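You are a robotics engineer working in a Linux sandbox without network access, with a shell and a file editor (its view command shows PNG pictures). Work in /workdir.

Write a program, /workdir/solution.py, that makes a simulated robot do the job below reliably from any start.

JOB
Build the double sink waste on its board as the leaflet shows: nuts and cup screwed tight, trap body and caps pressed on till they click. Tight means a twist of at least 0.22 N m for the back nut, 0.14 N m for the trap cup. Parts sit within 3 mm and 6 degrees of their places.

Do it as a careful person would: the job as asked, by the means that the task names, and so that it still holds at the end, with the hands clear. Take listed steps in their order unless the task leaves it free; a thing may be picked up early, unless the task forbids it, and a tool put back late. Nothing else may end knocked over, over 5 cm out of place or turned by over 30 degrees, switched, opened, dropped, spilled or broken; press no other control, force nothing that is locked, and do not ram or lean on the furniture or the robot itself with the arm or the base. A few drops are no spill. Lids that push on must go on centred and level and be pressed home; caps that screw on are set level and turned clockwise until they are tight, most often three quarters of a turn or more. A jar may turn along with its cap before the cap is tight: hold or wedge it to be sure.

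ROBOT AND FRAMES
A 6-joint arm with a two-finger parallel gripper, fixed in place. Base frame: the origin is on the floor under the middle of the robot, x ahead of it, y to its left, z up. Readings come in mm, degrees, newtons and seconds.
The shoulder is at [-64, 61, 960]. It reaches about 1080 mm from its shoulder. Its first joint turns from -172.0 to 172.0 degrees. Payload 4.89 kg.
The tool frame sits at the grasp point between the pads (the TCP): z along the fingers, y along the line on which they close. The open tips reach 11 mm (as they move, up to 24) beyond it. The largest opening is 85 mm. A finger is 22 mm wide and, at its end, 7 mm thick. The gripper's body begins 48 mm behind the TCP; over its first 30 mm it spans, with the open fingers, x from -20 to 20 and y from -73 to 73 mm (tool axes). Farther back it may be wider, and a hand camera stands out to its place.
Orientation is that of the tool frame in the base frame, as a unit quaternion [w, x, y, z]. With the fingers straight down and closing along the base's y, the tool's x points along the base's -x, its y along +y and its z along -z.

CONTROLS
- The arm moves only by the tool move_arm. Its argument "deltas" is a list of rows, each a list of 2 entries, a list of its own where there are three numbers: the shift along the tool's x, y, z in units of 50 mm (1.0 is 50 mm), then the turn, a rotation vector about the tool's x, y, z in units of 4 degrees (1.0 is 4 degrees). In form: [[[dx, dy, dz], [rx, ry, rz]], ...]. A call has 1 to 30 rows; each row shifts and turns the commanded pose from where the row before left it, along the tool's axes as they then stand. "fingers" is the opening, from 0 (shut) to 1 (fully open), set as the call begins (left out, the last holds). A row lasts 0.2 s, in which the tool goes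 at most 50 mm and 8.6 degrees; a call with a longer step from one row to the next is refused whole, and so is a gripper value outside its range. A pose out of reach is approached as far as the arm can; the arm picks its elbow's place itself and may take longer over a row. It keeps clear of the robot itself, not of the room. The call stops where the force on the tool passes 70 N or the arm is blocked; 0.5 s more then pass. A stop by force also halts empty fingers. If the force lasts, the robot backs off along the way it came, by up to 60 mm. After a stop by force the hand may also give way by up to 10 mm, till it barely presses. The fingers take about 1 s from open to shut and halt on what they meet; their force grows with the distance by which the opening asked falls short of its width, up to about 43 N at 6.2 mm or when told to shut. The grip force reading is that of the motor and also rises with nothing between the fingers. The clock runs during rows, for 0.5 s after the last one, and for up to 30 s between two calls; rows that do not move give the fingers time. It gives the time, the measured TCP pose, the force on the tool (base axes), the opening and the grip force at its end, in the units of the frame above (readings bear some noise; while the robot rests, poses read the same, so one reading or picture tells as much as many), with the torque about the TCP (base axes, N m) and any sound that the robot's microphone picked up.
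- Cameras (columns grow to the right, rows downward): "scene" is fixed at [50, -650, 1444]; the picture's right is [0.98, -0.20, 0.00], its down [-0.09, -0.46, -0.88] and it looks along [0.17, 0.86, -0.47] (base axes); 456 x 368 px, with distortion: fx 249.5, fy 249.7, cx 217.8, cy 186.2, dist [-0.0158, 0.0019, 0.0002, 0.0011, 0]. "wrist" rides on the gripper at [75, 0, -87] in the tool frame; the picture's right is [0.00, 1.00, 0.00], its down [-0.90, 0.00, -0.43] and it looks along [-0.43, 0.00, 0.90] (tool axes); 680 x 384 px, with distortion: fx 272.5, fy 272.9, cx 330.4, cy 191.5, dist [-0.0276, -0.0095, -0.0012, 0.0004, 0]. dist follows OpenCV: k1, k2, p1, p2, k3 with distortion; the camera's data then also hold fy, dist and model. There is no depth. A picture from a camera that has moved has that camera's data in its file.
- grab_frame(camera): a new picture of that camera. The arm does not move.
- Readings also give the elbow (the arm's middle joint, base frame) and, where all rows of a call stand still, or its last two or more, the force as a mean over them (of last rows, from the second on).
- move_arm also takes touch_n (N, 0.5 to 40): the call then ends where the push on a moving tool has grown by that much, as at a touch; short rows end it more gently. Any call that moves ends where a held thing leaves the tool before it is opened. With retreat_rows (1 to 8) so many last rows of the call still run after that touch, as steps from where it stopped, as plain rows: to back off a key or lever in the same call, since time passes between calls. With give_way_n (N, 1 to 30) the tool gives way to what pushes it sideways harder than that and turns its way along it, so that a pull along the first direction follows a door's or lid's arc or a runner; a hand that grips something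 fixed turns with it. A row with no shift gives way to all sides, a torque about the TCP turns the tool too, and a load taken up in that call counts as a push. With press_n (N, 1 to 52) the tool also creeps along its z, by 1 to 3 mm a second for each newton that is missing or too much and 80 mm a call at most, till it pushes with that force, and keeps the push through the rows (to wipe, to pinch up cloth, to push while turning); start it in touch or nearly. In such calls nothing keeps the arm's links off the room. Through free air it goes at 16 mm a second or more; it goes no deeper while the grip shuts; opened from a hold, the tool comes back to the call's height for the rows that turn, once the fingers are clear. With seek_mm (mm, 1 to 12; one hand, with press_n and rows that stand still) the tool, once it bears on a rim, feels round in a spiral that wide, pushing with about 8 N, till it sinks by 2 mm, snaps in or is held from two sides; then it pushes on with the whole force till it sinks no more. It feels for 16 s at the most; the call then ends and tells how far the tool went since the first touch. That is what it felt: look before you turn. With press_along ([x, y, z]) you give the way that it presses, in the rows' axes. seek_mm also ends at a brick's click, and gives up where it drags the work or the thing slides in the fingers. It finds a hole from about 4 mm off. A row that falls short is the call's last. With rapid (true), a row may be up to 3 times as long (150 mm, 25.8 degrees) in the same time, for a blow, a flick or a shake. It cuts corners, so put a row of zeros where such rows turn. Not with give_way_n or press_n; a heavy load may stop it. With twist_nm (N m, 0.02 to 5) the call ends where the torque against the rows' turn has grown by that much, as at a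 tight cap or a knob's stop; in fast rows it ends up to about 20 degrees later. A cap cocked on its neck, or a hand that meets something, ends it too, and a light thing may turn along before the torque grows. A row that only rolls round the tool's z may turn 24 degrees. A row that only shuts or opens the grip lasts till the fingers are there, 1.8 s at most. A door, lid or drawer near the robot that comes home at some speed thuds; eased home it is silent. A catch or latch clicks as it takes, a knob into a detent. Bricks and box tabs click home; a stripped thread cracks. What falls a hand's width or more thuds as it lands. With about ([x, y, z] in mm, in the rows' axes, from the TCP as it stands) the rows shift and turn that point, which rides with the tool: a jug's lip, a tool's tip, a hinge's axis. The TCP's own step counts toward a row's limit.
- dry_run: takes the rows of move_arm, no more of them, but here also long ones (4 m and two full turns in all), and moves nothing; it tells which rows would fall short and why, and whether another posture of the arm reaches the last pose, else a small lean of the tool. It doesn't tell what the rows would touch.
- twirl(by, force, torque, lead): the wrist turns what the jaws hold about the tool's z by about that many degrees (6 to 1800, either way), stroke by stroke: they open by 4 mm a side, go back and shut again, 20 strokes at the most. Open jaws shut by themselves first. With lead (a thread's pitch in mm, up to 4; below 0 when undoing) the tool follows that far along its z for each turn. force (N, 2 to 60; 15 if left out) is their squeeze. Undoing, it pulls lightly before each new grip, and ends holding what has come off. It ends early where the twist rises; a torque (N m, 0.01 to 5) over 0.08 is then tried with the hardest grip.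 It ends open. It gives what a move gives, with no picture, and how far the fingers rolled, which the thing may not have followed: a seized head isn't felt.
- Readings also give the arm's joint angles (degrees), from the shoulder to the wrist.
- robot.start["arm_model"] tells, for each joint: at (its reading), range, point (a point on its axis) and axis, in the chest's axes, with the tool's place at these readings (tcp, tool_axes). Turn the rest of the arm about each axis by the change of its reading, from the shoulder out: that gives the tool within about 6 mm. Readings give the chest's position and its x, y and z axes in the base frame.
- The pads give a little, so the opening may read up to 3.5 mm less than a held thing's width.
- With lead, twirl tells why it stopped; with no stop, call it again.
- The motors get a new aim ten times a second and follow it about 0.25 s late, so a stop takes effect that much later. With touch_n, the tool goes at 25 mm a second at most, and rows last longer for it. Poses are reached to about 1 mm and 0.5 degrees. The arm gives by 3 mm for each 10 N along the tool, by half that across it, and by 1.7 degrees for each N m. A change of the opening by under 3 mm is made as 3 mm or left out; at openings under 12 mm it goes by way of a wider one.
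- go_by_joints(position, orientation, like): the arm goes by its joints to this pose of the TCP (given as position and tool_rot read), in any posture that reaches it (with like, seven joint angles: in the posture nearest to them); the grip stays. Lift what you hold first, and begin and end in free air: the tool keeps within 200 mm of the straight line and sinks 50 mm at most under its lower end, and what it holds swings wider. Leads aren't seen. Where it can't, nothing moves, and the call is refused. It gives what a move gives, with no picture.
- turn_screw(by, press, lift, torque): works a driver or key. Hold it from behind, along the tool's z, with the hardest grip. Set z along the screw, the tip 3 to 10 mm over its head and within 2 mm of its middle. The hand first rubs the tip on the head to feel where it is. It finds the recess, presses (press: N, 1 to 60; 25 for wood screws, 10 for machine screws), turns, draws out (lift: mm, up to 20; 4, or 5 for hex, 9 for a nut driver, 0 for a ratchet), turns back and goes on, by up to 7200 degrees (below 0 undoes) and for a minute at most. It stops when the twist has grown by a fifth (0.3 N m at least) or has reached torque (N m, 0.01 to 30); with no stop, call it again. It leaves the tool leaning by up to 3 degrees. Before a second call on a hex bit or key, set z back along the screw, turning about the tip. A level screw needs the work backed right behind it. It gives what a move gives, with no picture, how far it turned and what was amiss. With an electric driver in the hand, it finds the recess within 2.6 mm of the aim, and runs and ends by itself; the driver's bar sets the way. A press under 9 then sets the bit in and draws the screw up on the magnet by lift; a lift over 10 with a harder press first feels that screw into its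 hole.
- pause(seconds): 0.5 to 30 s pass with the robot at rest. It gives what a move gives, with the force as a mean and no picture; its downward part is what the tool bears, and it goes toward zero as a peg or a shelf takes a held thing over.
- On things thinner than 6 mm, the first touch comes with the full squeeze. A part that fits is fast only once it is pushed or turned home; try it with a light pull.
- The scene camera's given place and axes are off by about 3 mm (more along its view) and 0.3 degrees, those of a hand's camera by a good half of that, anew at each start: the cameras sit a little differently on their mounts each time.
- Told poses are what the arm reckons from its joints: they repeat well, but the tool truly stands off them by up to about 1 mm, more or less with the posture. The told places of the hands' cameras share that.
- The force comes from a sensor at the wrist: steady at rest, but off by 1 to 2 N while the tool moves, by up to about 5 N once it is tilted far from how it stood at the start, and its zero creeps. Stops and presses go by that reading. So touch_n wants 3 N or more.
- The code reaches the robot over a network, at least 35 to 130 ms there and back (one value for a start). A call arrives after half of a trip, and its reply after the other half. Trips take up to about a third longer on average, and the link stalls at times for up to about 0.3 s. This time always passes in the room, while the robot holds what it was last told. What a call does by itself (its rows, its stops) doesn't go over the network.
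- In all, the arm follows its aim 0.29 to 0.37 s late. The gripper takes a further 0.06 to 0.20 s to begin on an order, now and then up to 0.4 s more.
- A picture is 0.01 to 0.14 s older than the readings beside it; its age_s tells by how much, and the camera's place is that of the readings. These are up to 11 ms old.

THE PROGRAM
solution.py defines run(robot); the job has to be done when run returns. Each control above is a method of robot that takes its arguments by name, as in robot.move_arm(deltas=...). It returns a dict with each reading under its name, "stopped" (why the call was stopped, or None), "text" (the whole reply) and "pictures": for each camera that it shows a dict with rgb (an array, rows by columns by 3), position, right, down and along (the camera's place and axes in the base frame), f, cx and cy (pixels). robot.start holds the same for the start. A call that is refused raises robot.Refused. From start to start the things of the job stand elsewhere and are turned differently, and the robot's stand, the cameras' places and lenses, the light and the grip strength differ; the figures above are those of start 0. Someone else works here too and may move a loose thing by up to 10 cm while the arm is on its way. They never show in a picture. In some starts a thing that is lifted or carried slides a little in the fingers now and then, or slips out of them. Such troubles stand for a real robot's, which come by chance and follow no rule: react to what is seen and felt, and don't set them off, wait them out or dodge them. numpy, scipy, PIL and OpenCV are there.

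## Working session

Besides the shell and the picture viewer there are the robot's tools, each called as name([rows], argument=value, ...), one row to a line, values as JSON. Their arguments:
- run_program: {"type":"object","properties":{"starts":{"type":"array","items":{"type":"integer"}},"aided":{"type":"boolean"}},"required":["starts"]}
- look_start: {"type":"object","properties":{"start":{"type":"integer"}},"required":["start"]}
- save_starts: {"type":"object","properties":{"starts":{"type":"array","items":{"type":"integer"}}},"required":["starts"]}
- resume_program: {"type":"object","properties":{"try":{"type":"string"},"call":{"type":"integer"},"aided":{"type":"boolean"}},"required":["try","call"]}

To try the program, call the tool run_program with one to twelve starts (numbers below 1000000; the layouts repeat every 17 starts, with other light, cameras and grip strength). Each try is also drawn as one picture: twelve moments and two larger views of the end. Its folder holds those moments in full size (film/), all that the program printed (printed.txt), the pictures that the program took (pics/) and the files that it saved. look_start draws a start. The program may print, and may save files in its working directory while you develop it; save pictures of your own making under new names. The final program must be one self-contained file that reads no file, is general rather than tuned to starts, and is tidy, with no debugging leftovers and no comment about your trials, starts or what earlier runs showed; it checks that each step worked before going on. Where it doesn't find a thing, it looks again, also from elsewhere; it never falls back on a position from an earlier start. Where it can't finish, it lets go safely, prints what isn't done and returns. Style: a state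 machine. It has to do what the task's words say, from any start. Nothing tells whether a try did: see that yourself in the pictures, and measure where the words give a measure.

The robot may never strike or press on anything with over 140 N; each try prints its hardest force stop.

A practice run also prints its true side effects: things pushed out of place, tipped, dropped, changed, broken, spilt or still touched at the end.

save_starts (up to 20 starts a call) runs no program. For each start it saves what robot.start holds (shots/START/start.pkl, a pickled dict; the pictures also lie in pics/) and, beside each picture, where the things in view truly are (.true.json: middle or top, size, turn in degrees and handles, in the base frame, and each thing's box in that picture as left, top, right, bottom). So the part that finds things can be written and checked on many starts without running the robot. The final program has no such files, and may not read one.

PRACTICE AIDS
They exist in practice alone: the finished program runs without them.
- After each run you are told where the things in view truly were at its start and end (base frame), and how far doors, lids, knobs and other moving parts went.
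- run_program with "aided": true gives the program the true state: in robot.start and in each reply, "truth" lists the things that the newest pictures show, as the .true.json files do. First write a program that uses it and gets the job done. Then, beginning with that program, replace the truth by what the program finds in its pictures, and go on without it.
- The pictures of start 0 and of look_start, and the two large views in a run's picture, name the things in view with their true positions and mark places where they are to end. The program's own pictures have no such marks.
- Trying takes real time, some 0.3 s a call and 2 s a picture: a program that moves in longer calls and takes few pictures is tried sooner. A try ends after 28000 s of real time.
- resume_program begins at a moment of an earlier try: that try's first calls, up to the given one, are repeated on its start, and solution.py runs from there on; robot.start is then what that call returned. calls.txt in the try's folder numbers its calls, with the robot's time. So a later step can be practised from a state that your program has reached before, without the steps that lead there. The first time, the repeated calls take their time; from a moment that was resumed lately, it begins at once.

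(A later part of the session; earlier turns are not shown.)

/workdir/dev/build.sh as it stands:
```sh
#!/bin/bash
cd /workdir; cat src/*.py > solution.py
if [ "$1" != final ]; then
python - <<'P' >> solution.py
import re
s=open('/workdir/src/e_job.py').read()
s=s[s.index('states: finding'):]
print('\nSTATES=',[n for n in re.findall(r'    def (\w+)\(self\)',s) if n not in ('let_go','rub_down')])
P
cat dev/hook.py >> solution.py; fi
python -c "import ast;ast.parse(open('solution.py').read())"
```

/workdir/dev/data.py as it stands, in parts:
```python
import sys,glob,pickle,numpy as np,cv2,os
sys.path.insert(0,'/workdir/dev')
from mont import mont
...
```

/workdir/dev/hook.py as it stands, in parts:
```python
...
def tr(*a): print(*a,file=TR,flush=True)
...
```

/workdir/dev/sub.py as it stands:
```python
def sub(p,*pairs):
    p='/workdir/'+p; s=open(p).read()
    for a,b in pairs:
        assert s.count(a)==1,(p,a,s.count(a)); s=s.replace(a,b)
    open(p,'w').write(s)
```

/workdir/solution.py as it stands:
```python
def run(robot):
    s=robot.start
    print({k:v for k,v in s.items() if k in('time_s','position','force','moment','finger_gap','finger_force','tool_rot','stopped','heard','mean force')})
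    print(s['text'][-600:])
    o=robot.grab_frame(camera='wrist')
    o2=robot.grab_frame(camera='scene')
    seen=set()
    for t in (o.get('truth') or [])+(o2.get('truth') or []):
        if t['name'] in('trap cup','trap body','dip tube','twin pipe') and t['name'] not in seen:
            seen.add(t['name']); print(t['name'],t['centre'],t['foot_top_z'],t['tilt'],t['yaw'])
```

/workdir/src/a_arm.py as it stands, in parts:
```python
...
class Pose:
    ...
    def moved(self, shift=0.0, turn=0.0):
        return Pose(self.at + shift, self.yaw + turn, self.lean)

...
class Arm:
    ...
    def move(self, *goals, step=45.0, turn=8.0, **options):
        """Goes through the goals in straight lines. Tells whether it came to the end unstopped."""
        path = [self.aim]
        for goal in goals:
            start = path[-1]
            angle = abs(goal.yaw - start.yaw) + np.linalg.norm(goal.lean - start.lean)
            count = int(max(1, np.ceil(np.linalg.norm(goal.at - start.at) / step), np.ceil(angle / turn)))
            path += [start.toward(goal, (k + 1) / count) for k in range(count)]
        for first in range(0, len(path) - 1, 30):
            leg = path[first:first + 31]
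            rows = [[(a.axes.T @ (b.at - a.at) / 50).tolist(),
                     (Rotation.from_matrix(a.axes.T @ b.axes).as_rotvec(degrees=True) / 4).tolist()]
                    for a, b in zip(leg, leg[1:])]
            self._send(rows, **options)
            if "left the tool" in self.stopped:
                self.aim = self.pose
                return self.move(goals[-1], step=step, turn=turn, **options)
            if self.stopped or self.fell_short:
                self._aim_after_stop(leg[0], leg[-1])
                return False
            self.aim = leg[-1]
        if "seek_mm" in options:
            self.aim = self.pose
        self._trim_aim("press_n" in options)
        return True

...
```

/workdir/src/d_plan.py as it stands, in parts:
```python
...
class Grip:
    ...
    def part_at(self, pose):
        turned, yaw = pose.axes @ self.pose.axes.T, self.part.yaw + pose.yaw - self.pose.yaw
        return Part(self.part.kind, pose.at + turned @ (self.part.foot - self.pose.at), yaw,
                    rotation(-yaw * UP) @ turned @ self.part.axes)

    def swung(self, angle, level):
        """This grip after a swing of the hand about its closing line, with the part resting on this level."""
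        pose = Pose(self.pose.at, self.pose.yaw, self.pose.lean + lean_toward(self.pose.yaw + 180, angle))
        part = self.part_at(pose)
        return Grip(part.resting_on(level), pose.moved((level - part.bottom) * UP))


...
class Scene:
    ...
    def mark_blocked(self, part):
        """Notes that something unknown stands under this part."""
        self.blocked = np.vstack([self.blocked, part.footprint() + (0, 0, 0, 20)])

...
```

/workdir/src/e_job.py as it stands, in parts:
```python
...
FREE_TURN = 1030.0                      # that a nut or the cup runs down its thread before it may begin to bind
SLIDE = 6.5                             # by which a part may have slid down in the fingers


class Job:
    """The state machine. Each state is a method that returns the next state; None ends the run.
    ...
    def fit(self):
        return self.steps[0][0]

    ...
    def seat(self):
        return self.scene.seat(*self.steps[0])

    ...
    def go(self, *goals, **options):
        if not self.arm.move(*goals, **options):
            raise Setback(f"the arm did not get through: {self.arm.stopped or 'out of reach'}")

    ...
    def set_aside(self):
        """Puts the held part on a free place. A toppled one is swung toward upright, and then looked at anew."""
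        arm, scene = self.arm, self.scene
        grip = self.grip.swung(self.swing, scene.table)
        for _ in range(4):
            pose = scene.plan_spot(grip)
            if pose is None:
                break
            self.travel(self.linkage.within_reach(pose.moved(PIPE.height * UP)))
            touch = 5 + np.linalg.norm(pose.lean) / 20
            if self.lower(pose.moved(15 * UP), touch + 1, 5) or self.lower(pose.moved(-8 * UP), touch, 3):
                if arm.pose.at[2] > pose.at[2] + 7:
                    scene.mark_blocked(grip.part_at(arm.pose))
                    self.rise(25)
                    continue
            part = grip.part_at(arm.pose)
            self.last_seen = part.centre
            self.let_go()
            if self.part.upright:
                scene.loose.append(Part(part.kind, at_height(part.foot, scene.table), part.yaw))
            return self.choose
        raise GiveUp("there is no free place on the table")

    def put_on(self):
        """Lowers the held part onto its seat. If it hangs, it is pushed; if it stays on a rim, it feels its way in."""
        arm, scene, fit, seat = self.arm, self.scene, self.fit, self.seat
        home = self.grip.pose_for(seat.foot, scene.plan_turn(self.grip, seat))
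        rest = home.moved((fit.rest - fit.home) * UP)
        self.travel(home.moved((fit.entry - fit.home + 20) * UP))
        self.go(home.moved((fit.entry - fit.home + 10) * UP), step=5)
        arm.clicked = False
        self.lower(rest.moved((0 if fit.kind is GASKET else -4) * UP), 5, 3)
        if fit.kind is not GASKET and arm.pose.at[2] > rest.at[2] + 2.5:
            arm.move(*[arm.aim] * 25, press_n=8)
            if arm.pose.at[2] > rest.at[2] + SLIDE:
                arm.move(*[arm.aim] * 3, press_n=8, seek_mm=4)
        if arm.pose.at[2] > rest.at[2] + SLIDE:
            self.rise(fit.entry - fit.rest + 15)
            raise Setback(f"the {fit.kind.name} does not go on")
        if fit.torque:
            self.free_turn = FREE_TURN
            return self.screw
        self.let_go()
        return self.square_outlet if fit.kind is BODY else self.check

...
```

```bash
cd /workdir && cp -r src dev/src_v4 && cat > /tmp/e1.py <<'E'
import sys; sys.path.insert(0,'/workdir/dev')
from sub import sub
sub('/workdir/src/e_job.py',
('''SLIDE = 6.5                             # by which a part may have slid down in the fingers
''','''SLIDE = 6.5                             # by which a part may have slid down in the fingers and still be put on
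'''),
('''        """Puts the held part on a free place. A toppled one is swung toward upright, and then looked at anew."""
        arm, scene = self.arm, self.scene
        grip = self.grip.swung(self.swing, scene.table)
''','''        """Puts the held part on a free place. A toppled one is swung toward upright, and then looked at anew.

        An early touch means that something lies there, or, if it is the same at two places, that the part has slid.
        """
        arm, scene = self.arm, self.scene
        grip, early_touches = self.grip.swung(self.swing, scene.table), []
'''),
('''                if arm.pose.at[2] > pose.at[2] + 7:
                    scene.mark_blocked(grip.part_at(arm.pose))
''','''                early = arm.pose.at[2] - pose.at[2]
                if early > 7 and all(abs(early - other) > 2 for other in early_touches):
                    early_touches.append(early)
                    scene.mark_blocked(grip.part_at(arm.pose))
'''),
('''        """Lowers the held part onto its seat. If it hangs, it is pushed; if it stays on a rim, it feels its way in."""
''','''        """Lowers the held part onto its seat and pushes it if it hangs. If it stays too high, it is lifted off again.

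        A nut or the cup catches on its thread at once, so it is left on as soon as it is past the top of its seat.
        """
'''),
('''            if arm.pose.at[2] > rest.at[2] + SLIDE:
                arm.move(*[arm.aim] * 3, press_n=8, seek_mm=4)
        if arm.pose.at[2] > rest.at[2] + SLIDE:
''','''        if arm.pose.at[2] > rest.at[2] + (fit.entry - fit.rest - 4 if fit.torque else SLIDE):
'''))
sub('/workdir/src/a_arm.py',
('''        if "seek_mm" in options:
            self.aim = self.pose
''',''))
E
python /tmp/e1.py && grep -n seek src/*.py; awk 'length>120' src/*.py; sed -n 70,338p src/d_plan.py
```

```text
    level = kind.height - depth if part.tilt < UPSIDE_DOWN else depth
    aside = part.by_wall * kind.wall * unit(heading(yaw + 90) @ part.axes * (1, 1, 0))
    tips = part.to_base(level * UP + aside) + beyond * unit(fingers + cos * axis)
    return pose.placed(tips - tip_reach(part.width(yaw)) * fingers)


def hover(pose, part):
    """The pose from which the fingers go down round a part."""
    return pose.raised_to(part.summit + 22 + tip_reach(part.width(pose.yaw)))


def clearance(balls, pillars):
    beside = np.linalg.norm(balls[:, None, :2] - pillars[:, :2], axis=-1) - pillars[:, 3]
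    above = balls[:, None, 2] - pillars[:, 2]
    distance = np.where((beside > 0) & (above > 0), np.hypot(beside, above), np.maximum(beside, above))
    return (distance - balls[:, None, 3]).min()


class Scene:
    """What is known to stand on the table, and the moves that keep clear of it."""

    def __init__(self, linkage, tops):
        self.linkage = linkage
        self.table = tops[0][2] - WASTE_HEIGHT
        self.middle = at_height(tops.mean(0), self.table)
        outward = linkage.azimuth(self.middle)
        self.back = outward + wrap(2 * (bearing(tops[1] - tops[0]) + 90 - outward)) / 2
        self.wastes = [Part(WASTE, at_height(top, self.table)) for top in tops]
        self.built, self.loose = list(self.wastes), []
        self.board = np.array([(*self.point(depth * (BOARD_DEPTH / 2 - radius), side * (BOARD_LENGTH / 2 - radius),
                                            BOARD_HEIGHT), radius + 1)
                               for radius, depths, sides in ((20, 5, 20), (4, 2, 41), (4, 13, 2))
                               for depth in np.linspace(-1, 1, depths) for side in np.linspace(-1, 1, sides)])
        self.leaflet = self.blocked = np.zeros((0, 4))
        self.edge, self.walls = None, (self.back, self.back + 90)
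        self.failed_yaws = []

    def point(self, depth=0.0, side=0.0, level=0.0):
        return self.middle + depth * heading(self.back) + side * heading(self.back + 90) + level * UP

    def seat(self, fit, side):
        return Part(fit.kind, self.point(0, side, fit.home), self.back + (90 if fit.kind is PIPE else 0))

    def parts(self, but=None):
        return [part for part in self.built + self.loose if part is not but]

    def missing(self, kind):
        return kind.count - sum(part.kind is kind for part in self.parts())

    def pillars(self, but=None):
        return np.vstack([self.board, self.leaflet] + [part.pillars() for part in self.parts(but)])

    def mark_blocked(self, part):
        """Notes that something unknown stands under this part."""
        self.blocked = np.vstack([self.blocked, part.footprint() + (0, 0, 0, 20)])

    def room_to_edge(self, point):
        return cv2.pointPolygonTest(self.edge, (float(point[0]), float(point[1])), True)

    def room_to_wall(self, balls, way):
        """Room between the balls and the wall that may stand at the table's edge in this direction."""
        return (self.edge[:, 0] @ heading(way)[:2]).max() - (balls[:, :3] @ heading(way) + balls[:, 3]).max()

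    def is_open(self, part):
        """Whether a part could rest so: on the table or on something known, within nothing, and not too far off."""
        centre = part.centre
        if self.room_to_edge(centre) < -10 or apart(centre, self.linkage.hub) > 1120 or part.bottom < self.table - 5:
            return False
        pillars = self.pillars()
        touched = (plan_gaps(part.footprint(), pillars) < 0).any(0)
        probes, tall = centre + part.kind.wall * heading(np.arange(0, 360, 60)), pillars[:, 2] > self.table + LOW_RING
        return (part.bottom < pillars[touched, 2].max(initial=self.table) + 5
                and any(clearance(np.array([(*probe, 2)]), pillars[tall]) > 0 for probe in probes))

    def off_the_walls(self, pose):
        """The pose, drawn in till it is within reach and the hand is free to turn."""
        for way in self.walls:
            balls = np.vstack([self.linkage.balls(pose, FULL_GAP), (*pose.at, 110)])
            pose = pose.moved(min(0, self.room_to_wall(balls, way) - 10) * heading(way))
        return self.linkage.within_reach(pose)

    def above_all(self, pose):
        """The pose, drawn in and raised till the open hand is clear of everything."""
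        pillars = self.pillars()
        while clearance(self.linkage.balls(self.off_the_walls(pose), FULL_GAP), pillars) < 15:
            pose = pose.moved(10 * UP)
        return self.off_the_walls(pose)

    def in_the_way(self, part):
        """Whether a loose part stands where the hand has yet to work round a waste."""
        if sum(built.kind is SEAL for built in self.built) == SEAL.count:
            return False
        nuts = [Part(NUT, waste.foot + 30 * UP) for waste in self.wastes]
        hands = [self.linkage.balls(grip_pose(nut, yaw), 72) for nut in nuts for yaw in range(0, 360, 20)]
        return clearance(np.vstack(hands), part.pillars()) < 5

    def yaws_at(self, point, spacing=10):
        return self.linkage.swing(point) + np.arange(-160, 161, spacing)

    def standing_grips(self, part, lean):
        """Yaw, lean and swing of the grips on a standing part that have this lean."""
        if lean:
            outward = self.linkage.azimuth(part.foot)
            return [(outward + way * 180 + skew, lean, 0) for way in (-1, 1) for skew in range(-50, 51, 5)]
        if part.kind is PIPE:
            return [(part.yaw + 90 + half_turn, 0, 0) for half_turn in range(-540, 541, 180)]
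        return [(yaw, 0, 0) for yaw in self.yaws_at(part.foot)]

    def righting_grips(self, part, goal):
        """Yaw, lean and swing of the grips with which a toppled part can be swung to this tilt."""
        axis, grips = part.axes[:, 2], []
        if part.tilt < UPSIDE_DOWN:
            yaws = bearing(axis) + np.arange(-540, 541, 180)
        elif part.kind.period:
            yaws = bearing(part.axes[:, 0]) + np.arange(-450, 451, 180)
        else:
            yaws = self.yaws_at(part.foot, 20)
        for yaw in yaws:
            tilt = np.degrees(np.arctan2(axis @ heading(yaw), axis[2]))
            for swing in {wrap(goal - tilt), wrap(-goal - tilt)}:
                grips += [(yaw, lean, swing) for lean in range(-60, 61, 5)
                          if abs(lean + swing) <= 60 and (part.tilt >= UPSIDE_DOWN or abs(tilt - lean) <= 100)]
        return grips

    def shifting_grips(self, part):
        """Yaw, lean and swing of the grips with which a part can only be moved, as it is, to a roomier place."""
        if 30 < part.tilt < UPSIDE_DOWN and not part.by_wall:
            yaws = bearing(part.axes[:, 2]) + np.arange(-540, 541, 90)
        else:
            yaws = bearing(part.axes[:, 0]) + np.arange(-450, 451, 180 if part.kind is PIPE else 15)
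        leans = (0, -15, 15, -30, 30, -45, 45, 55)
        return [(yaw, lean, 0) for yaw in yaws for lean in leans if part.width(yaw) < FULL_GAP]

    def can_work_at(self, pose, width, margin=6.0):
        """Whether the arm gets to this pose at ease, clear of the table and the walls."""
        if not self.linkage.can_reach(pose, margin) or pose.axes[:, 2] @ heading(self.linkage.azimuth(pose.at)) < -0.5:
            return False
        balls = self.linkage.balls(pose, width + ROOM_ROUND_PART)
        return self.room_to_table(pose) > 5 and all(self.room_to_wall(balls, way) > 0 for way in self.walls)

    def room_to_table(self, pose):
        """Room under the hand and the wrist, leaving out the fingertips."""
        balls = self.linkage.balls(pose, 0)
        return (balls[:, 2] - balls[:, 3])[balls[:, 3] > 5].min() - self.table

    def best_grip(self, part, grips, least_room, seat=None):
        """Of these grips, the handiest with enough room round the hand, from which the seat can be reached; or None."""
        pillars, outward, options = self.pillars(but=part), self.linkage.azimuth(part.foot), []
        for yaw, lean, swing in grips:
            grip = Grip(part, grip_pose(part, yaw, lean))
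            margin = 2 if lean >= 45 else 6
            if not all(self.can_work_at(pose, grip.width, margin) for pose in (grip.pose, hover(grip.pose, part))):
                continue
            if seat and part.kind.period and not self.turns_to(grip, seat):
                continue
            if swing and self.room_to_table(grip.swung(swing, self.table).pose) < 6:
                continue
            room = clearance(self.linkage.balls(grip.pose, grip.width + ROOM_ROUND_PART), pillars)
            bother = abs(wrap(yaw - outward - 180 * (lean > 0))) / 40 + max(abs(lean), abs(lean + swing)) / 2
            bother += 20 * sum(abs(wrap(2 * (yaw - failed))) < 50 for failed in self.failed_yaws)
            if room > least_room:
                options.append((min(room, 25) + 10 * min(room - 1, 0) - bother, yaw, lean, swing))
        return max(options)[1:] if options else None

    def plain_grip(self, part, seat=None):
        """Yaw, lean and swing of a grip from straight above on a standing part, fit for putting it on; or None."""
        return self.best_grip(part, self.standing_grips(part, 0), 1, seat) if part.upright else None

    def any_grip(self, part):
        """Yaw, lean and swing of a grip of the first sort that can be made on this part; or None."""
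        if part.upright:
            sorts = [(self.standing_grips(part, lean), 8 if lean else 1) for lean in LEANS]
        else:
            sorts = [(self.righting_grips(part, goal), 1) for goal in (0, 90) if not part.by_wall]
        sorts.append((self.shifting_grips(part), -6))
        return next(filter(None, (self.best_grip(part, grips, room) for grips, room in sorts)), None)

    def turns_to(self, grip, seat):
        """The turns of the hand with which it can bring the gripped part to its seat."""
        period = seat.kind.period or 20
        first = (seat.yaw - grip.part.yaw) % period if seat.kind.period else 0
        return [turn for turn in first + np.arange(-360, 360, period)
                if self.linkage.can_reach(grip.pose_for(seat.foot + 50 * UP, turn))]

    def plan_turn(self, grip, seat):
        """The turn that leaves the hand enough room at the seat, with the least turning."""
        beside = [part for part in self.parts() if apart(part.foot, seat.foot) > 5]
        pillars = np.vstack([self.leaflet] + [part.pillars() for part in beside])

        def merit(turn):
            balls = self.linkage.balls(grip.pose_for(seat.foot, turn), seat.kind.width + ROOM_ROUND_PART)
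            return min(clearance(balls, pillars), 15) - abs(turn) / 100
        return max(self.turns_to(grip, seat), key=merit)

    def free_places(self, part, pillars):
        """Feet and turns with which the part has room on the table, the roomy and near ones first."""
        cell, half_width = 5, 700
        grid = plan_grid(self.middle, half_width, cell, part.foot[2])
        free = np.zeros(grid.shape[:2], np.uint8)
        cv2.fillConvexPoly(free, ((self.edge[:, 0] - grid[0, 0, :2])[:, ::-1] / cell).round().astype(np.int32), 1)
        inland = cell * ndimage.distance_transform_edt(free)
        for x, y, _, radius in pillars / cell - (*grid[0, 0, :2] / cell, 0, 0):
            cv2.circle(free, (round(y), round(x)), round(radius), 0, -1)
        room_at = np.where(inland > 55, cell * ndimage.distance_transform_edt(free), 0)
        spacing, ample = (3, 38) if part.tilt < 45 else (8, 120)
        feet = grid[::spacing, ::spacing].reshape(-1, 3)
        feet = feet[abs(np.linalg.norm((feet - self.linkage.hub)[:, :2], axis=1) - 665) < 215]
        shape, places = part.pillars() - (*part.foot, 0), []
        for turn in range(-360, 361, 30):
            index = ((feet - grid[0, 0])[:, None] + shape[:, :3] @ rotation(turn * UP).T)[..., :2] / cell
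            room = (sample(room_at, index[..., ::-1]) - shape[:, 3]).min(1)
            cost = np.linalg.norm(feet - part.foot, axis=1) + abs(turn) / 10 - 20 * np.minimum(room, ample)
            places += [(cost[k], feet[k], turn) for k in np.flatnonzero(room > 12)]
        return [place[1:] for place in sorted(places, key=lambda place: place[0])]

    def plan_spot(self, grip):
        """The tool's pose that puts the part on a free place from which it is easy to take; or None."""
        pillars = np.vstack([self.pillars(), self.blocked])
        for foot, turn in self.free_places(grip.part, pillars)[:8000]:
            pose = grip.pose_for(foot, turn)
            if not self.can_work_at(pose, grip.width):
                continue
            spot = grip.part_at(pose)
            if (self.can_work_at(hover(pose, spot), grip.width)
                    and clearance(self.linkage.balls(pose, grip.width + ROOM_ROUND_PART), pillars) > 10
                    and not self.in_the_way(spot) and (spot.tilt < 45 or self.can_right(spot))):
                return pose
        return None

    def awkward_parts(self):
        """The parts to be set down anew: those that are toppled, in the way or hard to take, or hem such a one in."""
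        awkward = [part for part in self.loose if self.in_the_way(part) or not self.plain_grip(part)]
        stuck = [part for part in awkward if not self.any_grip(part)]
        awkward += [part for part in self.loose if any(overlap(part, other) > -35 for other in stuck)]
        return [part for part in awkward if part not in stuck]

    def can_right(self, part):
        return self.best_grip(part, self.righting_grips(part, 0 if part.tilt < UPSIDE_DOWN else 90), 1) is not None

    def plan_route(self, start, goal, gap, grip=None):
        """Poses that lead up from start, across at a height that clears everything, and down to the goal."""
        pillars = self.pillars()

        def needed_rise(pose):
            shapes = self.linkage.balls(pose, gap)
            shapes[:, 2] -= shapes[:, 3]
            if grip:
                shapes = np.vstack([shapes, grip.part_at(pose).footprint()])
            near = plan_gaps(shapes, pillars) < 14
            return np.max((pillars[:, 2] + 14 - shapes[:, None, 2])[near], initial=0)

        def route_through(stops):
            z = max(start.at[2], goal.at[2])
            while True:
                first, last = (self.linkage.within_reach(end.raised_to(z)) for end in (start, goal))
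                route = [first, *(self.off_the_walls(stop.raised_to(z)) for stop in stops), last]
                rise = max(needed_rise(a.toward(b, share)) for a, b in zip(route, route[1:])
                           for share in np.linspace(0, 1, 2 + int(apart(a.at, b.at) / 20 + abs(a.yaw - b.yaw) / 15)))
                if rise < 1 or z > self.table + 400:
                    return route
                z += min(rise, 60)

        route = route_through([start, goal])
        if route[0].at[2] > max(start.at[2], goal.at[2], self.table + 150) + 30:
            half_way = start.toward(goal, 0.5)
            detours = [route_through([start, half_way.moved(-distance * heading(self.back)), goal])
                       for distance in (100, 200)]
            route = min([route] + detours, key=lambda route: route[0].at[2] + 10 * len(route))
        return route + [goal]Traceback (most recent call last):
  File "/tmp/e1.py", line 3, in <module>
    sub('/workdir/src/e_job.py',
    ~~~^^^^^^^^^^^^^^^^^^^^^^^^^
    ('''SLIDE = 6.5                             # by which a part may have slid down in the fingers
    ^^^^^^^^^^^^^^^^^^^^^^^^^^^^^^^^^^^^^^^^^^^^^^^^^^^^^^^^^^^^^^^^^^^^^^^^^^^^^^^^^^^^^^^^^^^^^^^
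    ...<28 lines>...
    ''','''        if arm.pose.at[2] > rest.at[2] + (fit.entry - fit.rest - 4 if fit.torque else SLIDE):
    ^^^^^^^^^^^^^^^^^^^^^^^^^^^^^^^^^^^^^^^^^^^^^^^^^^^^^^^^^^^^^^^^^^^^^^^^^^^^^^^^^^^^^^^^^^^^^^^^^^^^
    '''))
    ^^^^^
  File "/workdir/dev/sub.py", line 2, in sub
    p='/workdir/'+p; s=open(p).read()
                       ~~~~^^^
FileNotFoundError: [Errno 2] No such file or directory: '/workdir//workdir/src/e_job.py'
```

```bash
cd /workdir && sed -i "s#'/workdir/src/#'src/#" /tmp/e1.py && python /tmp/e1.py && grep -n seek src/*.py; awk 'length>120' src/*.py; dev/build.sh && cat >> solution.py <<'E'

# ---- test only: grip higher than believed, which stands for a slide in the fingers
_SL={'back nut':7.0,'twin pipe':8.0,'blanking cap':8.0,'dip tube':8.5,'trap cup':9.0}
_th0=Job.take_hold
def _th(self,pose):
    d=0 if self.moving_aside else _SL.pop(self.part.kind.name,0)
    if d: self.go(self.arm.aim.moved(d*UP)); tr('   FAKE SLIDE',d)
    _th0(self,pose)
    if d: self.grip.pose=self.grip.pose.moved(-d*UP)
Job.take_hold=_th
E
```

```text
(no output)
```

run_program(starts=[125,122,116], aided=false)

```text
start 125: the program ran to its end; ended at 1031 s after 510 calls; force stops 0; side effects: none; picture: runs/055_start125/film.png
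truly, at the start (base frame, mm): twin pipe middle [605.0, 365.0, 766.0], turned 4.0 degrees; gasket middle [722.0, 536.0, 724.0], turned -109.0 degrees; seal ring middle [448.0, 457.0, 724.0], turned 126.0 degrees; gasket middle [782.0, -51.0, 724.0], turned -37.0 degrees; seal ring middle [507.0, 286.0, 724.0], turned -176.0 degrees; dip tube middle [830.0, 32.0, 743.0], turned -124.0 degrees; back nut middle [782.0, 633.0, 727.0], turned 31.0 degrees; blanking cap middle [505.0, 170.0, 729.0], turned -30.0 degrees; back nut middle [557.0, 86.0, 727.0], turned 178.0 degrees; blanking cap middle [719.0, 185.0, 729.0], turned -27.0 degrees; trap body middle [595.0, 679.0, 754.0], turned 41.0 degrees; trap cup middle [681.0, 65.0, 744.0], turned -126.0 degrees
truly, at the end (base frame, mm): twin pipe middle [610.0, 300.0, 821.0], turned -90.0 degrees; gasket middle [610.0, 410.0, 746.0], turned -109.0 degrees; back nut middle [610.0, 410.0, 757.0], turned 52.0 degrees; blanking cap middle [610.0, 231.0, 856.0], turned -30.0 degrees; back nut middle [610.0, 190.0, 757.0], turned 169.0 degrees; blanking cap middle [611.0, 368.0, 856.0], turned -47.0 degrees; trap body middle [625.0, 300.0, 880.0], turned -90.0 degrees; trap cup middle [610.0, 300.0, 927.0], turned -126.0 degrees; leaflet middle [876.0, 293.0, 853.0], turned -89.0 degrees
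put_on: the twin pipe does not go on
put_on: the blanking cap does not go on
put_on: the dip tube does not go on
set_aside: the part slipped out of the fingers
calls 510 time 1031.0 cpu 65

start 122: the program ran to its end; ended at 1026 s after 509 calls; force stops 0; side effects: none; picture: runs/055_start122/film.png
truly, at the start (base frame, mm): twin pipe middle [824.0, 246.0, 766.0], turned -85.0 degrees; gasket middle [588.0, 139.0, 724.0], turned -56.0 degrees; seal ring middle [722.0, 561.0, 724.0], turned 53.0 degrees; gasket middle [805.0, -23.0, 724.0], turned -10.0 degrees; seal ring middle [566.0, 43.0, 724.0], turned -22.0 degrees; dip tube middle [558.0, -56.0, 743.0], turned 33.0 degrees; back nut middle [612.0, 459.0, 727.0], turned -168.0 degrees; blanking cap middle [549.0, 292.0, 729.0], turned 142.0 degrees; back nut middle [790.0, -123.0, 727.0], turned -131.0 degrees; blanking cap middle [605.0, 217.0, 729.0], turned -21.0 degrees; trap body middle [854.0, 478.0, 754.0], turned 54.0 degrees; trap cup middle [666.0, -40.0, 744.0], turned 108.0 degrees
truly, at the end (base frame, mm): twin pipe middle [710.0, 201.0, 821.0], turned -90.0 degrees; back nut middle [710.0, 90.0, 757.0], turned -176.0 degrees; blanking cap middle [710.0, 133.0, 855.0], turned 144.0 degrees; back nut middle [710.0, 310.0, 757.0], turned -139.0 degrees; blanking cap middle [710.0, 269.0, 855.0], turned -21.0 degrees; trap body middle [725.0, 201.0, 880.0], turned -90.0 degrees; trap cup middle [710.0, 201.0, 927.0], turned 108.0 degrees; leaflet middle [984.0, 200.0, 853.0], turned -90.0 degrees
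put_on: the twin pipe does not go on
put_on: the twin pipe does not go on
put_on: the blanking cap does not go on
put_on: the dip tube does not go on
calls 509 time 1026.1 cpu 61

start 116: the program ran to its end; ended at 931 s after 469 calls; force stops 0; side effects: none; picture: runs/055_start116/film.png
truly, at the start (base frame, mm): twin pipe middle [823.0, 225.0, 766.0], turned -91.0 degrees; gasket middle [597.0, 373.0, 724.0], turned 19.0 degrees; seal ring middle [571.0, 556.0, 724.0], turned -116.0 degrees; gasket middle [588.0, 219.0, 724.0], turned -21.0 degrees; seal ring middle [576.0, 64.0, 724.0], turned 11.0 degrees; dip tube middle [772.0, -100.0, 743.0], turned 49.0 degrees; back nut middle [804.0, 423.0, 727.0], turned 175.0 degrees; blanking cap middle [722.0, 426.0, 729.0], turned 108.0 degrees; back nut middle [799.0, -174.0, 727.0], turned 120.0 degrees; blanking cap middle [640.0, -146.0, 729.0], turned 64.0 degrees; trap body middle [789.0, 553.0, 754.0], turned -11.0 degrees; trap cup middle [779.0, -15.0, 744.0], turned 20.0 degrees
truly, at the end (base frame, mm): twin pipe middle [710.0, 200.0, 821.0], turned -90.0 degrees; back nut middle [710.0, 310.0, 757.0], turned 166.0 degrees; blanking cap middle [710.0, 269.0, 856.0], turned 107.0 degrees; back nut middle [710.0, 90.0, 757.0], turned 113.0 degrees; blanking cap middle [709.0, 133.0, 856.0], turned 64.0 degrees; trap body middle [725.0, 201.0, 880.0], turned -90.0 degrees; trap cup middle [710.0, 200.0, 927.0], turned 20.0 degrees; leaflet middle [975.0, 277.0, 853.0], turned -91.0 degrees
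put_on: the twin pipe does not go on
put_on: the blanking cap does not go on
put_on: the dip tube does not go on
calls 469 time 931.4 cpu 52
```

```bash
cd /workdir && python /tmp/audit.py 055 | cut -c1-900; grep -n "put_on twin pipe" -A9 runs/055_start122/trace.txt | cut -c1-170; grep -n "pick twin pipe" -A14 runs/055_start122/trace.txt | grep "fit\|==" | cut -c1-150
```

```text
max force 27.8
twist back nut 6 0.49 0.63
twist trap cup 3 0.46 0.88
share gasket [0.6  0.63 0.78]
share back nut [0.89 0.9  0.97]
share seal ring [0.78 0.78 0.86]
share twin pipe [0.54 0.56 0.76]
share blanking cap [0.81 0.85 0.95]
share trap body [0.9  0.93 1.  ]
share dip tube [0.54 0.62 0.91]
share trap cup [0.66 0.68 0.86]
feels gasket {3: 5, 1: 1}
feels back nut {1: 6}
feels seal ring {1: 6}
feels twin pipe {1: 3}
feels blanking cap {1: 6}
feels trap body {1: 3}
feels dip tube {1: 3}
feels trap cup {1: 3}
{('put_on', 'blanking cap', 'snap'): 4, ('check', 'trap body', 'snap'): 3, ('check', 'blanking cap', 'snap'): 2, ('set_aside', 'dip tube', 'thud'): 1}
369:== put_on twin pipe 
370- 255  522.5 n3  [824.3, 247.1, 914.0] y5.0 l0.4 F [-0.4 -0.3 -0.9] Mz 0.0 g 38.8   
371- 256  524.2 n5  [710.5, 200.2, 913.6] y-0.1 l0.5 F [ 0.2 -0.7 -0.2] Mz 0.01 g 38.8   
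372- 257  525.5 n3  [710.4, 200.3, 903.4] y-0.1 l0.3 F [-0.8 -0.4 -0.6] Mz 0.02 g 38.8   
373- 258  528.2 n13 [710.5, 200.2, 881.9] y-0.1 l0.1 F [ 0.  -1.  -0.5] Mz 0.02 g 38.8 {'touch_n': 5} row 11: TOUCH 
374-   lower slack [-0.04, 0.25, -0.0] err [0.14, -0.41, 12.5] True
375- 259  534.0 n25 [710.9, 200.3, 881.2] y-0.2 l0.4 F [-0.  -2.   6.5] Mz 0.04 g 38.8 {'press_n': 8}  
376- 260  535.2 n3  [710.4, 200.5, 915.4] y-0.1 l0.3 F [-0.4 -0.2 -1. ] Mz -0.01 g 38.8   
377-!! Setback the twin pipe does not go on
378-== recover twin pipe 
--
410:== put_on twin pipe 
411- 280  571.3 n3  [835.0, -3.0, 913.8] y5.3 l0.3 F [-0.4 -0.3 -1.2] Mz 0.0 g 38.8   
412- 281  574.5 n8  [710.7, 199.2, 912.7] y-0.0 l0.4 F [ 0.2  0.  -0.6] Mz 0.0 g 38.8   
413- 282  575.6 n2  [710.6, 200.4, 904.1] y0.0 l0.4 F [ 0.2 -0.4  0. ] Mz 0.01 g 38.8   
414- 283  577.4 n13 [711.5, 200.9, 895.2] y-0.5 l0.2 F [-0.3 -0.1 -0.7] Mz -0.01 g 38.8 {'touch_n': 5} row 6: TOUCH 
415-   lower slack [0.07, 0.14, -0.4] err [0.81, 0.33, 25.6] True
416- 284  583.1 n25 [711.1, 200.8, 893.5] y-1.3 l0.4 F [-0.9 -0.1  6.1] Mz -0.45 g 38.8 {'press_n': 8}  
417- 285  584.4 n3  [710.9, 200.9, 928.3] y-0.2 l0.2 F [-0.3 -0.6 -1.3] Mz 0.0 g 38.8   
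418-!! Setback the twin pipe does not go on
419-== recover twin pipe 
--
444:== put_on twin pipe 
445- 300  608.4 n3  [835.0, -2.5, 912.7] y7.8 l0.1 F [-0.1 -0.3 -0.5] Mz -0.02 g 38.8   
446- 301  610.7 n8  [710.5, 200.8, 913.2] y0.0 l0.1 F [-0.3 -0.6 -0.4] Mz 0.0 g 38.8   
447- 302  612.0 n3  [710.8, 200.5, 903.6] y0.0 l0.0 F [-0.1 -0.5 -0.2] Mz 0.01 g 38.8   
448- 303  615.4 n13 [710.8, 200.7, 873.0] y0.0 l0.1 F [ 0.2 -0.4  1.2] Mz 0.03 g 38.8 {'touch_n': 5} row 13: TOUCH 
449-   lower slack [-0.17, 0.06, -0.4] err [0.21, 0.13, 3.9] True
450- 304  616.9 n2  [710.7, 200.7, 873.0] y0.0 l0.1 F [-0.2 -0.3  1.3] Mz 0.03 g 50.8 {'gap': 50.5}  
451- 305  618.0 n2  [710.5, 200.3, 901.8] y0.0 l0.2 F [-0.5 -0.4  0.2] Mz -0.02 g 50.8   
452-== check twin pipe 
453- 306  619.3 n1  [710.5, 200.3, 901.8] y0.0 l0.1 F [-0.4 -0.4  0.2] Mz -0.01 g 28.0 {'gap': 28}  
353:== pick twin pipe twin pipe centre [824.4 246.8 766.2] bottom 720.2 tilt 0 dir 0 yaw 95
357-   fit twin pipe [824.2 247.  720.2] yaw 95.2 share 0.76
363-   fit twin pipe [824.  247.4 720.2] yaw 95.2 share 0.63
396:== pick twin pipe twin pipe centre [836.   -3.7 766.2] bottom 720.2 tilt 0 dir 0 yaw 95
400-   fit twin pipe [835.8  -3.4 720.2] yaw 95.4 share 0.82
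406-   fit twin pipe [835.5  -3.  720.2] yaw 95.4 share 0.68
410-== put_on twin pipe 
430:== pick twin pipe twin pipe centre [835.2  -3.3 766.2] bottom 720.2 tilt 0 dir 0 yaw 96
434-   fit twin pipe [834.8  -2.6 720.2] yaw 97.7 share 0.81
440-   fit twin pipe [835.   -2.3 720.2] yaw 97.7 share 0.69
444-== put_on twin pipe 
```

```bash
cd /workdir && for s in 125 122 116; do grep -B6 "Setback the blanking cap does not go on" runs/055_start$s/trace.txt | cut -c1-190; done; grep -B4 "Setback the dip tube does not go on" runs/055_start116/trace.txt | cut -c1-190; grep -h "heard" runs/0[3-5]*/trace.txt | grep -o "'heard': '[^']*'" | sort | uniq -c
```

```text
 316  632.3 n5  [610.0, 232.0, 907.5] y24.5 l0.2 F [-0.4 -0.8  0.7] Mz -0.01 g 26.6   
 317  633.6 n3  [609.9, 231.9, 896.7] y24.5 l0.2 F [ 0.4 -0.7  0.9] Mz 0.01 g 26.6   
 318  635.9 n10 [610.1, 232.1, 882.5] y24.5 l0.2 F [ 0.3 -0.2  1.3] Mz 0.01 g 26.6 {'touch_n': 5} row 9: TOUCH 
   lower slack [0.12, -0.23, 0.4] err [0.05, 0.49, 12.3] True
 319  641.6 n25 [610.6, 232.1, 882.0] y24.5 l0.2 F [-0.2 -0.7  7.2] Mz -0.01 g 26.6 {'press_n': 8}  
 320  642.9 n3  [609.9, 231.6, 909.5] y24.5 l0.2 F [ 0.1 -0.9  0.2] Mz -0.01 g 26.6   
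!! Setback the blanking cap does not go on
 321  646.2 n8  [710.3, 134.2, 908.7] y27.1 l0.3 F [-0.3 -0.4  0.7] Mz 0.01 g 26.8   
 322  647.5 n3  [712.0, 132.6, 899.1] y27.1 l0.3 F [ 0.  -0.2  1.2] Mz 0.01 g 26.8   
 323  649.8 n11 [711.0, 132.9, 883.9] y27.1 l0.3 F [0.  0.3 1.3] Mz 0.01 g 26.8 {'touch_n': 5} row 8: TOUCH 
   lower slack [-0.63, 0.16, -0.64] err [-0.21, 0.1, 12.6] True
 324  655.5 n25 [711.7, 132.9, 883.5] y27.0 l0.1 F [-0.9 -0.1  7.7] Mz 0.0 g 26.8 {'press_n': 8}  
 325  656.8 n3  [710.7, 133.5, 912.4] y27.0 l0.2 F [-0.4 -0.3 -0.1] Mz -0.01 g 26.8   
!! Setback the blanking cap does not go on
 291  576.8 n10 [709.2, 131.5, 907.2] y-17.5 l0.3 F [1.6 0.3 0.6] Mz 0.01 g 26.3   
 292  577.9 n2  [709.1, 131.4, 898.2] y-17.6 l0.2 F [1.8 0.2 0.2] Mz 0.01 g 26.3   
 293  580.2 n11 [708.6, 130.5, 882.8] y-17.6 l0.2 F [1.3 0.4 1.7] Mz 0.02 g 26.3 {'touch_n': 5} row 9: TOUCH 
   lower slack [-0.17, -0.25, -0.56] err [-0.29, -0.58, 12.3] True
 294  585.9 n25 [709.2, 130.6, 882.6] y-17.6 l0.3 F [0.5 0.5 7.6] Mz 0.02 g 26.3 {'press_n': 8}  
 295  587.2 n3  [709.1, 130.7, 910.6] y-17.6 l0.2 F [1.7 0.3 0.3] Mz 0.0 g 26.3   
!! Setback the blanking cap does not go on
 381  745.6 n13 [711.0, 198.2, 958.8] y-38.5 l0.4 F [1.3 0.  1.7] Mz 0.03 g 28.1 {'touch_n': 5} row 11: TOUCH 
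   lower slack [0.47, -0.22, 0.4] err [0.71, -0.22, 12.5] True
 382  751.3 n25 [711.2, 198.2, 958.8] y-38.5 l0.5 F [0.4 0.  7.5] Mz 0.04 g 28.1 {'press_n': 8}  
 383  752.6 n3  [710.6, 198.3, 994.4] y-38.5 l0.4 F [ 1.1 -0.1  0. ] Mz 0.0 g 28.1   
!! Setback the dip tube does not go on
      1 'heard': 'pop'
    223 'heard': 'snap'
     72 'heard': 'thud'
      7 'heard': 'thud, thud'
      3 'heard': 'thud, thud, thud'
```

```bash
cd /workdir && cat > /tmp/e2.py <<'E'
import sys; sys.path.insert(0,'/workdir/dev')
from sub import sub
sub('src/e_job.py',
('''        if arm.pose.at[2] > rest.at[2] + (fit.entry - fit.rest - 4 if fit.torque else SLIDE):
''','''        leeway = fit.entry - fit.rest - 4 if fit.torque else SLIDE
        if arm.pose.at[2] > rest.at[2] + leeway and not arm.clicked:
'''))
E
python /tmp/e2.py && dev/build.sh final && cp solution.py dev/final_v5.py && grep -n "def put_on" -A26 solution.py && tail -4 solution.py
```

```text
1547:    def put_on(self):
1548-        """Lowers the held part onto its seat and pushes it if it hangs. If it stays too high, it is lifted off again.
1549-
1550-        A nut or the cup catches on its thread at once, so it is left on as soon as it is past the top of its seat.
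1551-        """
1552-        arm, scene, fit, seat = self.arm, self.scene, self.fit, self.seat
1553-        home = self.grip.pose_for(seat.foot, scene.plan_turn(self.grip, seat))
1554-        rest = home.moved((fit.rest - fit.home) * UP)
1555-        self.travel(home.moved((fit.entry - fit.home + 20) * UP))
1556-        self.go(home.moved((fit.entry - fit.home + 10) * UP), step=5)
1557-        arm.clicked = False
1558-        self.lower(rest.moved((0 if fit.kind is GASKET else -4) * UP), 5, 3)
1559-        if fit.kind is not GASKET and arm.pose.at[2] > rest.at[2] + 2.5:
1560-            arm.move(*[arm.aim] * 25, press_n=8)
1561-        leeway = fit.entry - fit.rest - 4 if fit.torque else SLIDE
1562-        if arm.pose.at[2] > rest.at[2] + leeway and not arm.clicked:
1563-            self.rise(fit.entry - fit.rest + 15)
1564-            raise Setback(f"the {fit.kind.name} does not go on")
1565-        if fit.torque:
1566-            self.free_turn = FREE_TURN
1567-            return self.screw
1568-        self.let_go()
1569-        return self.square_outlet if fit.kind is BODY else self.check
1570-
1571-    def square_outlet(self):
1572-        """Looks whether the trap body's outlet points to the board's back, and turns it while it is still loose."""
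1573-        arm, seat = self.arm, self.seat


def run(robot):
    Job(robot).run()
```

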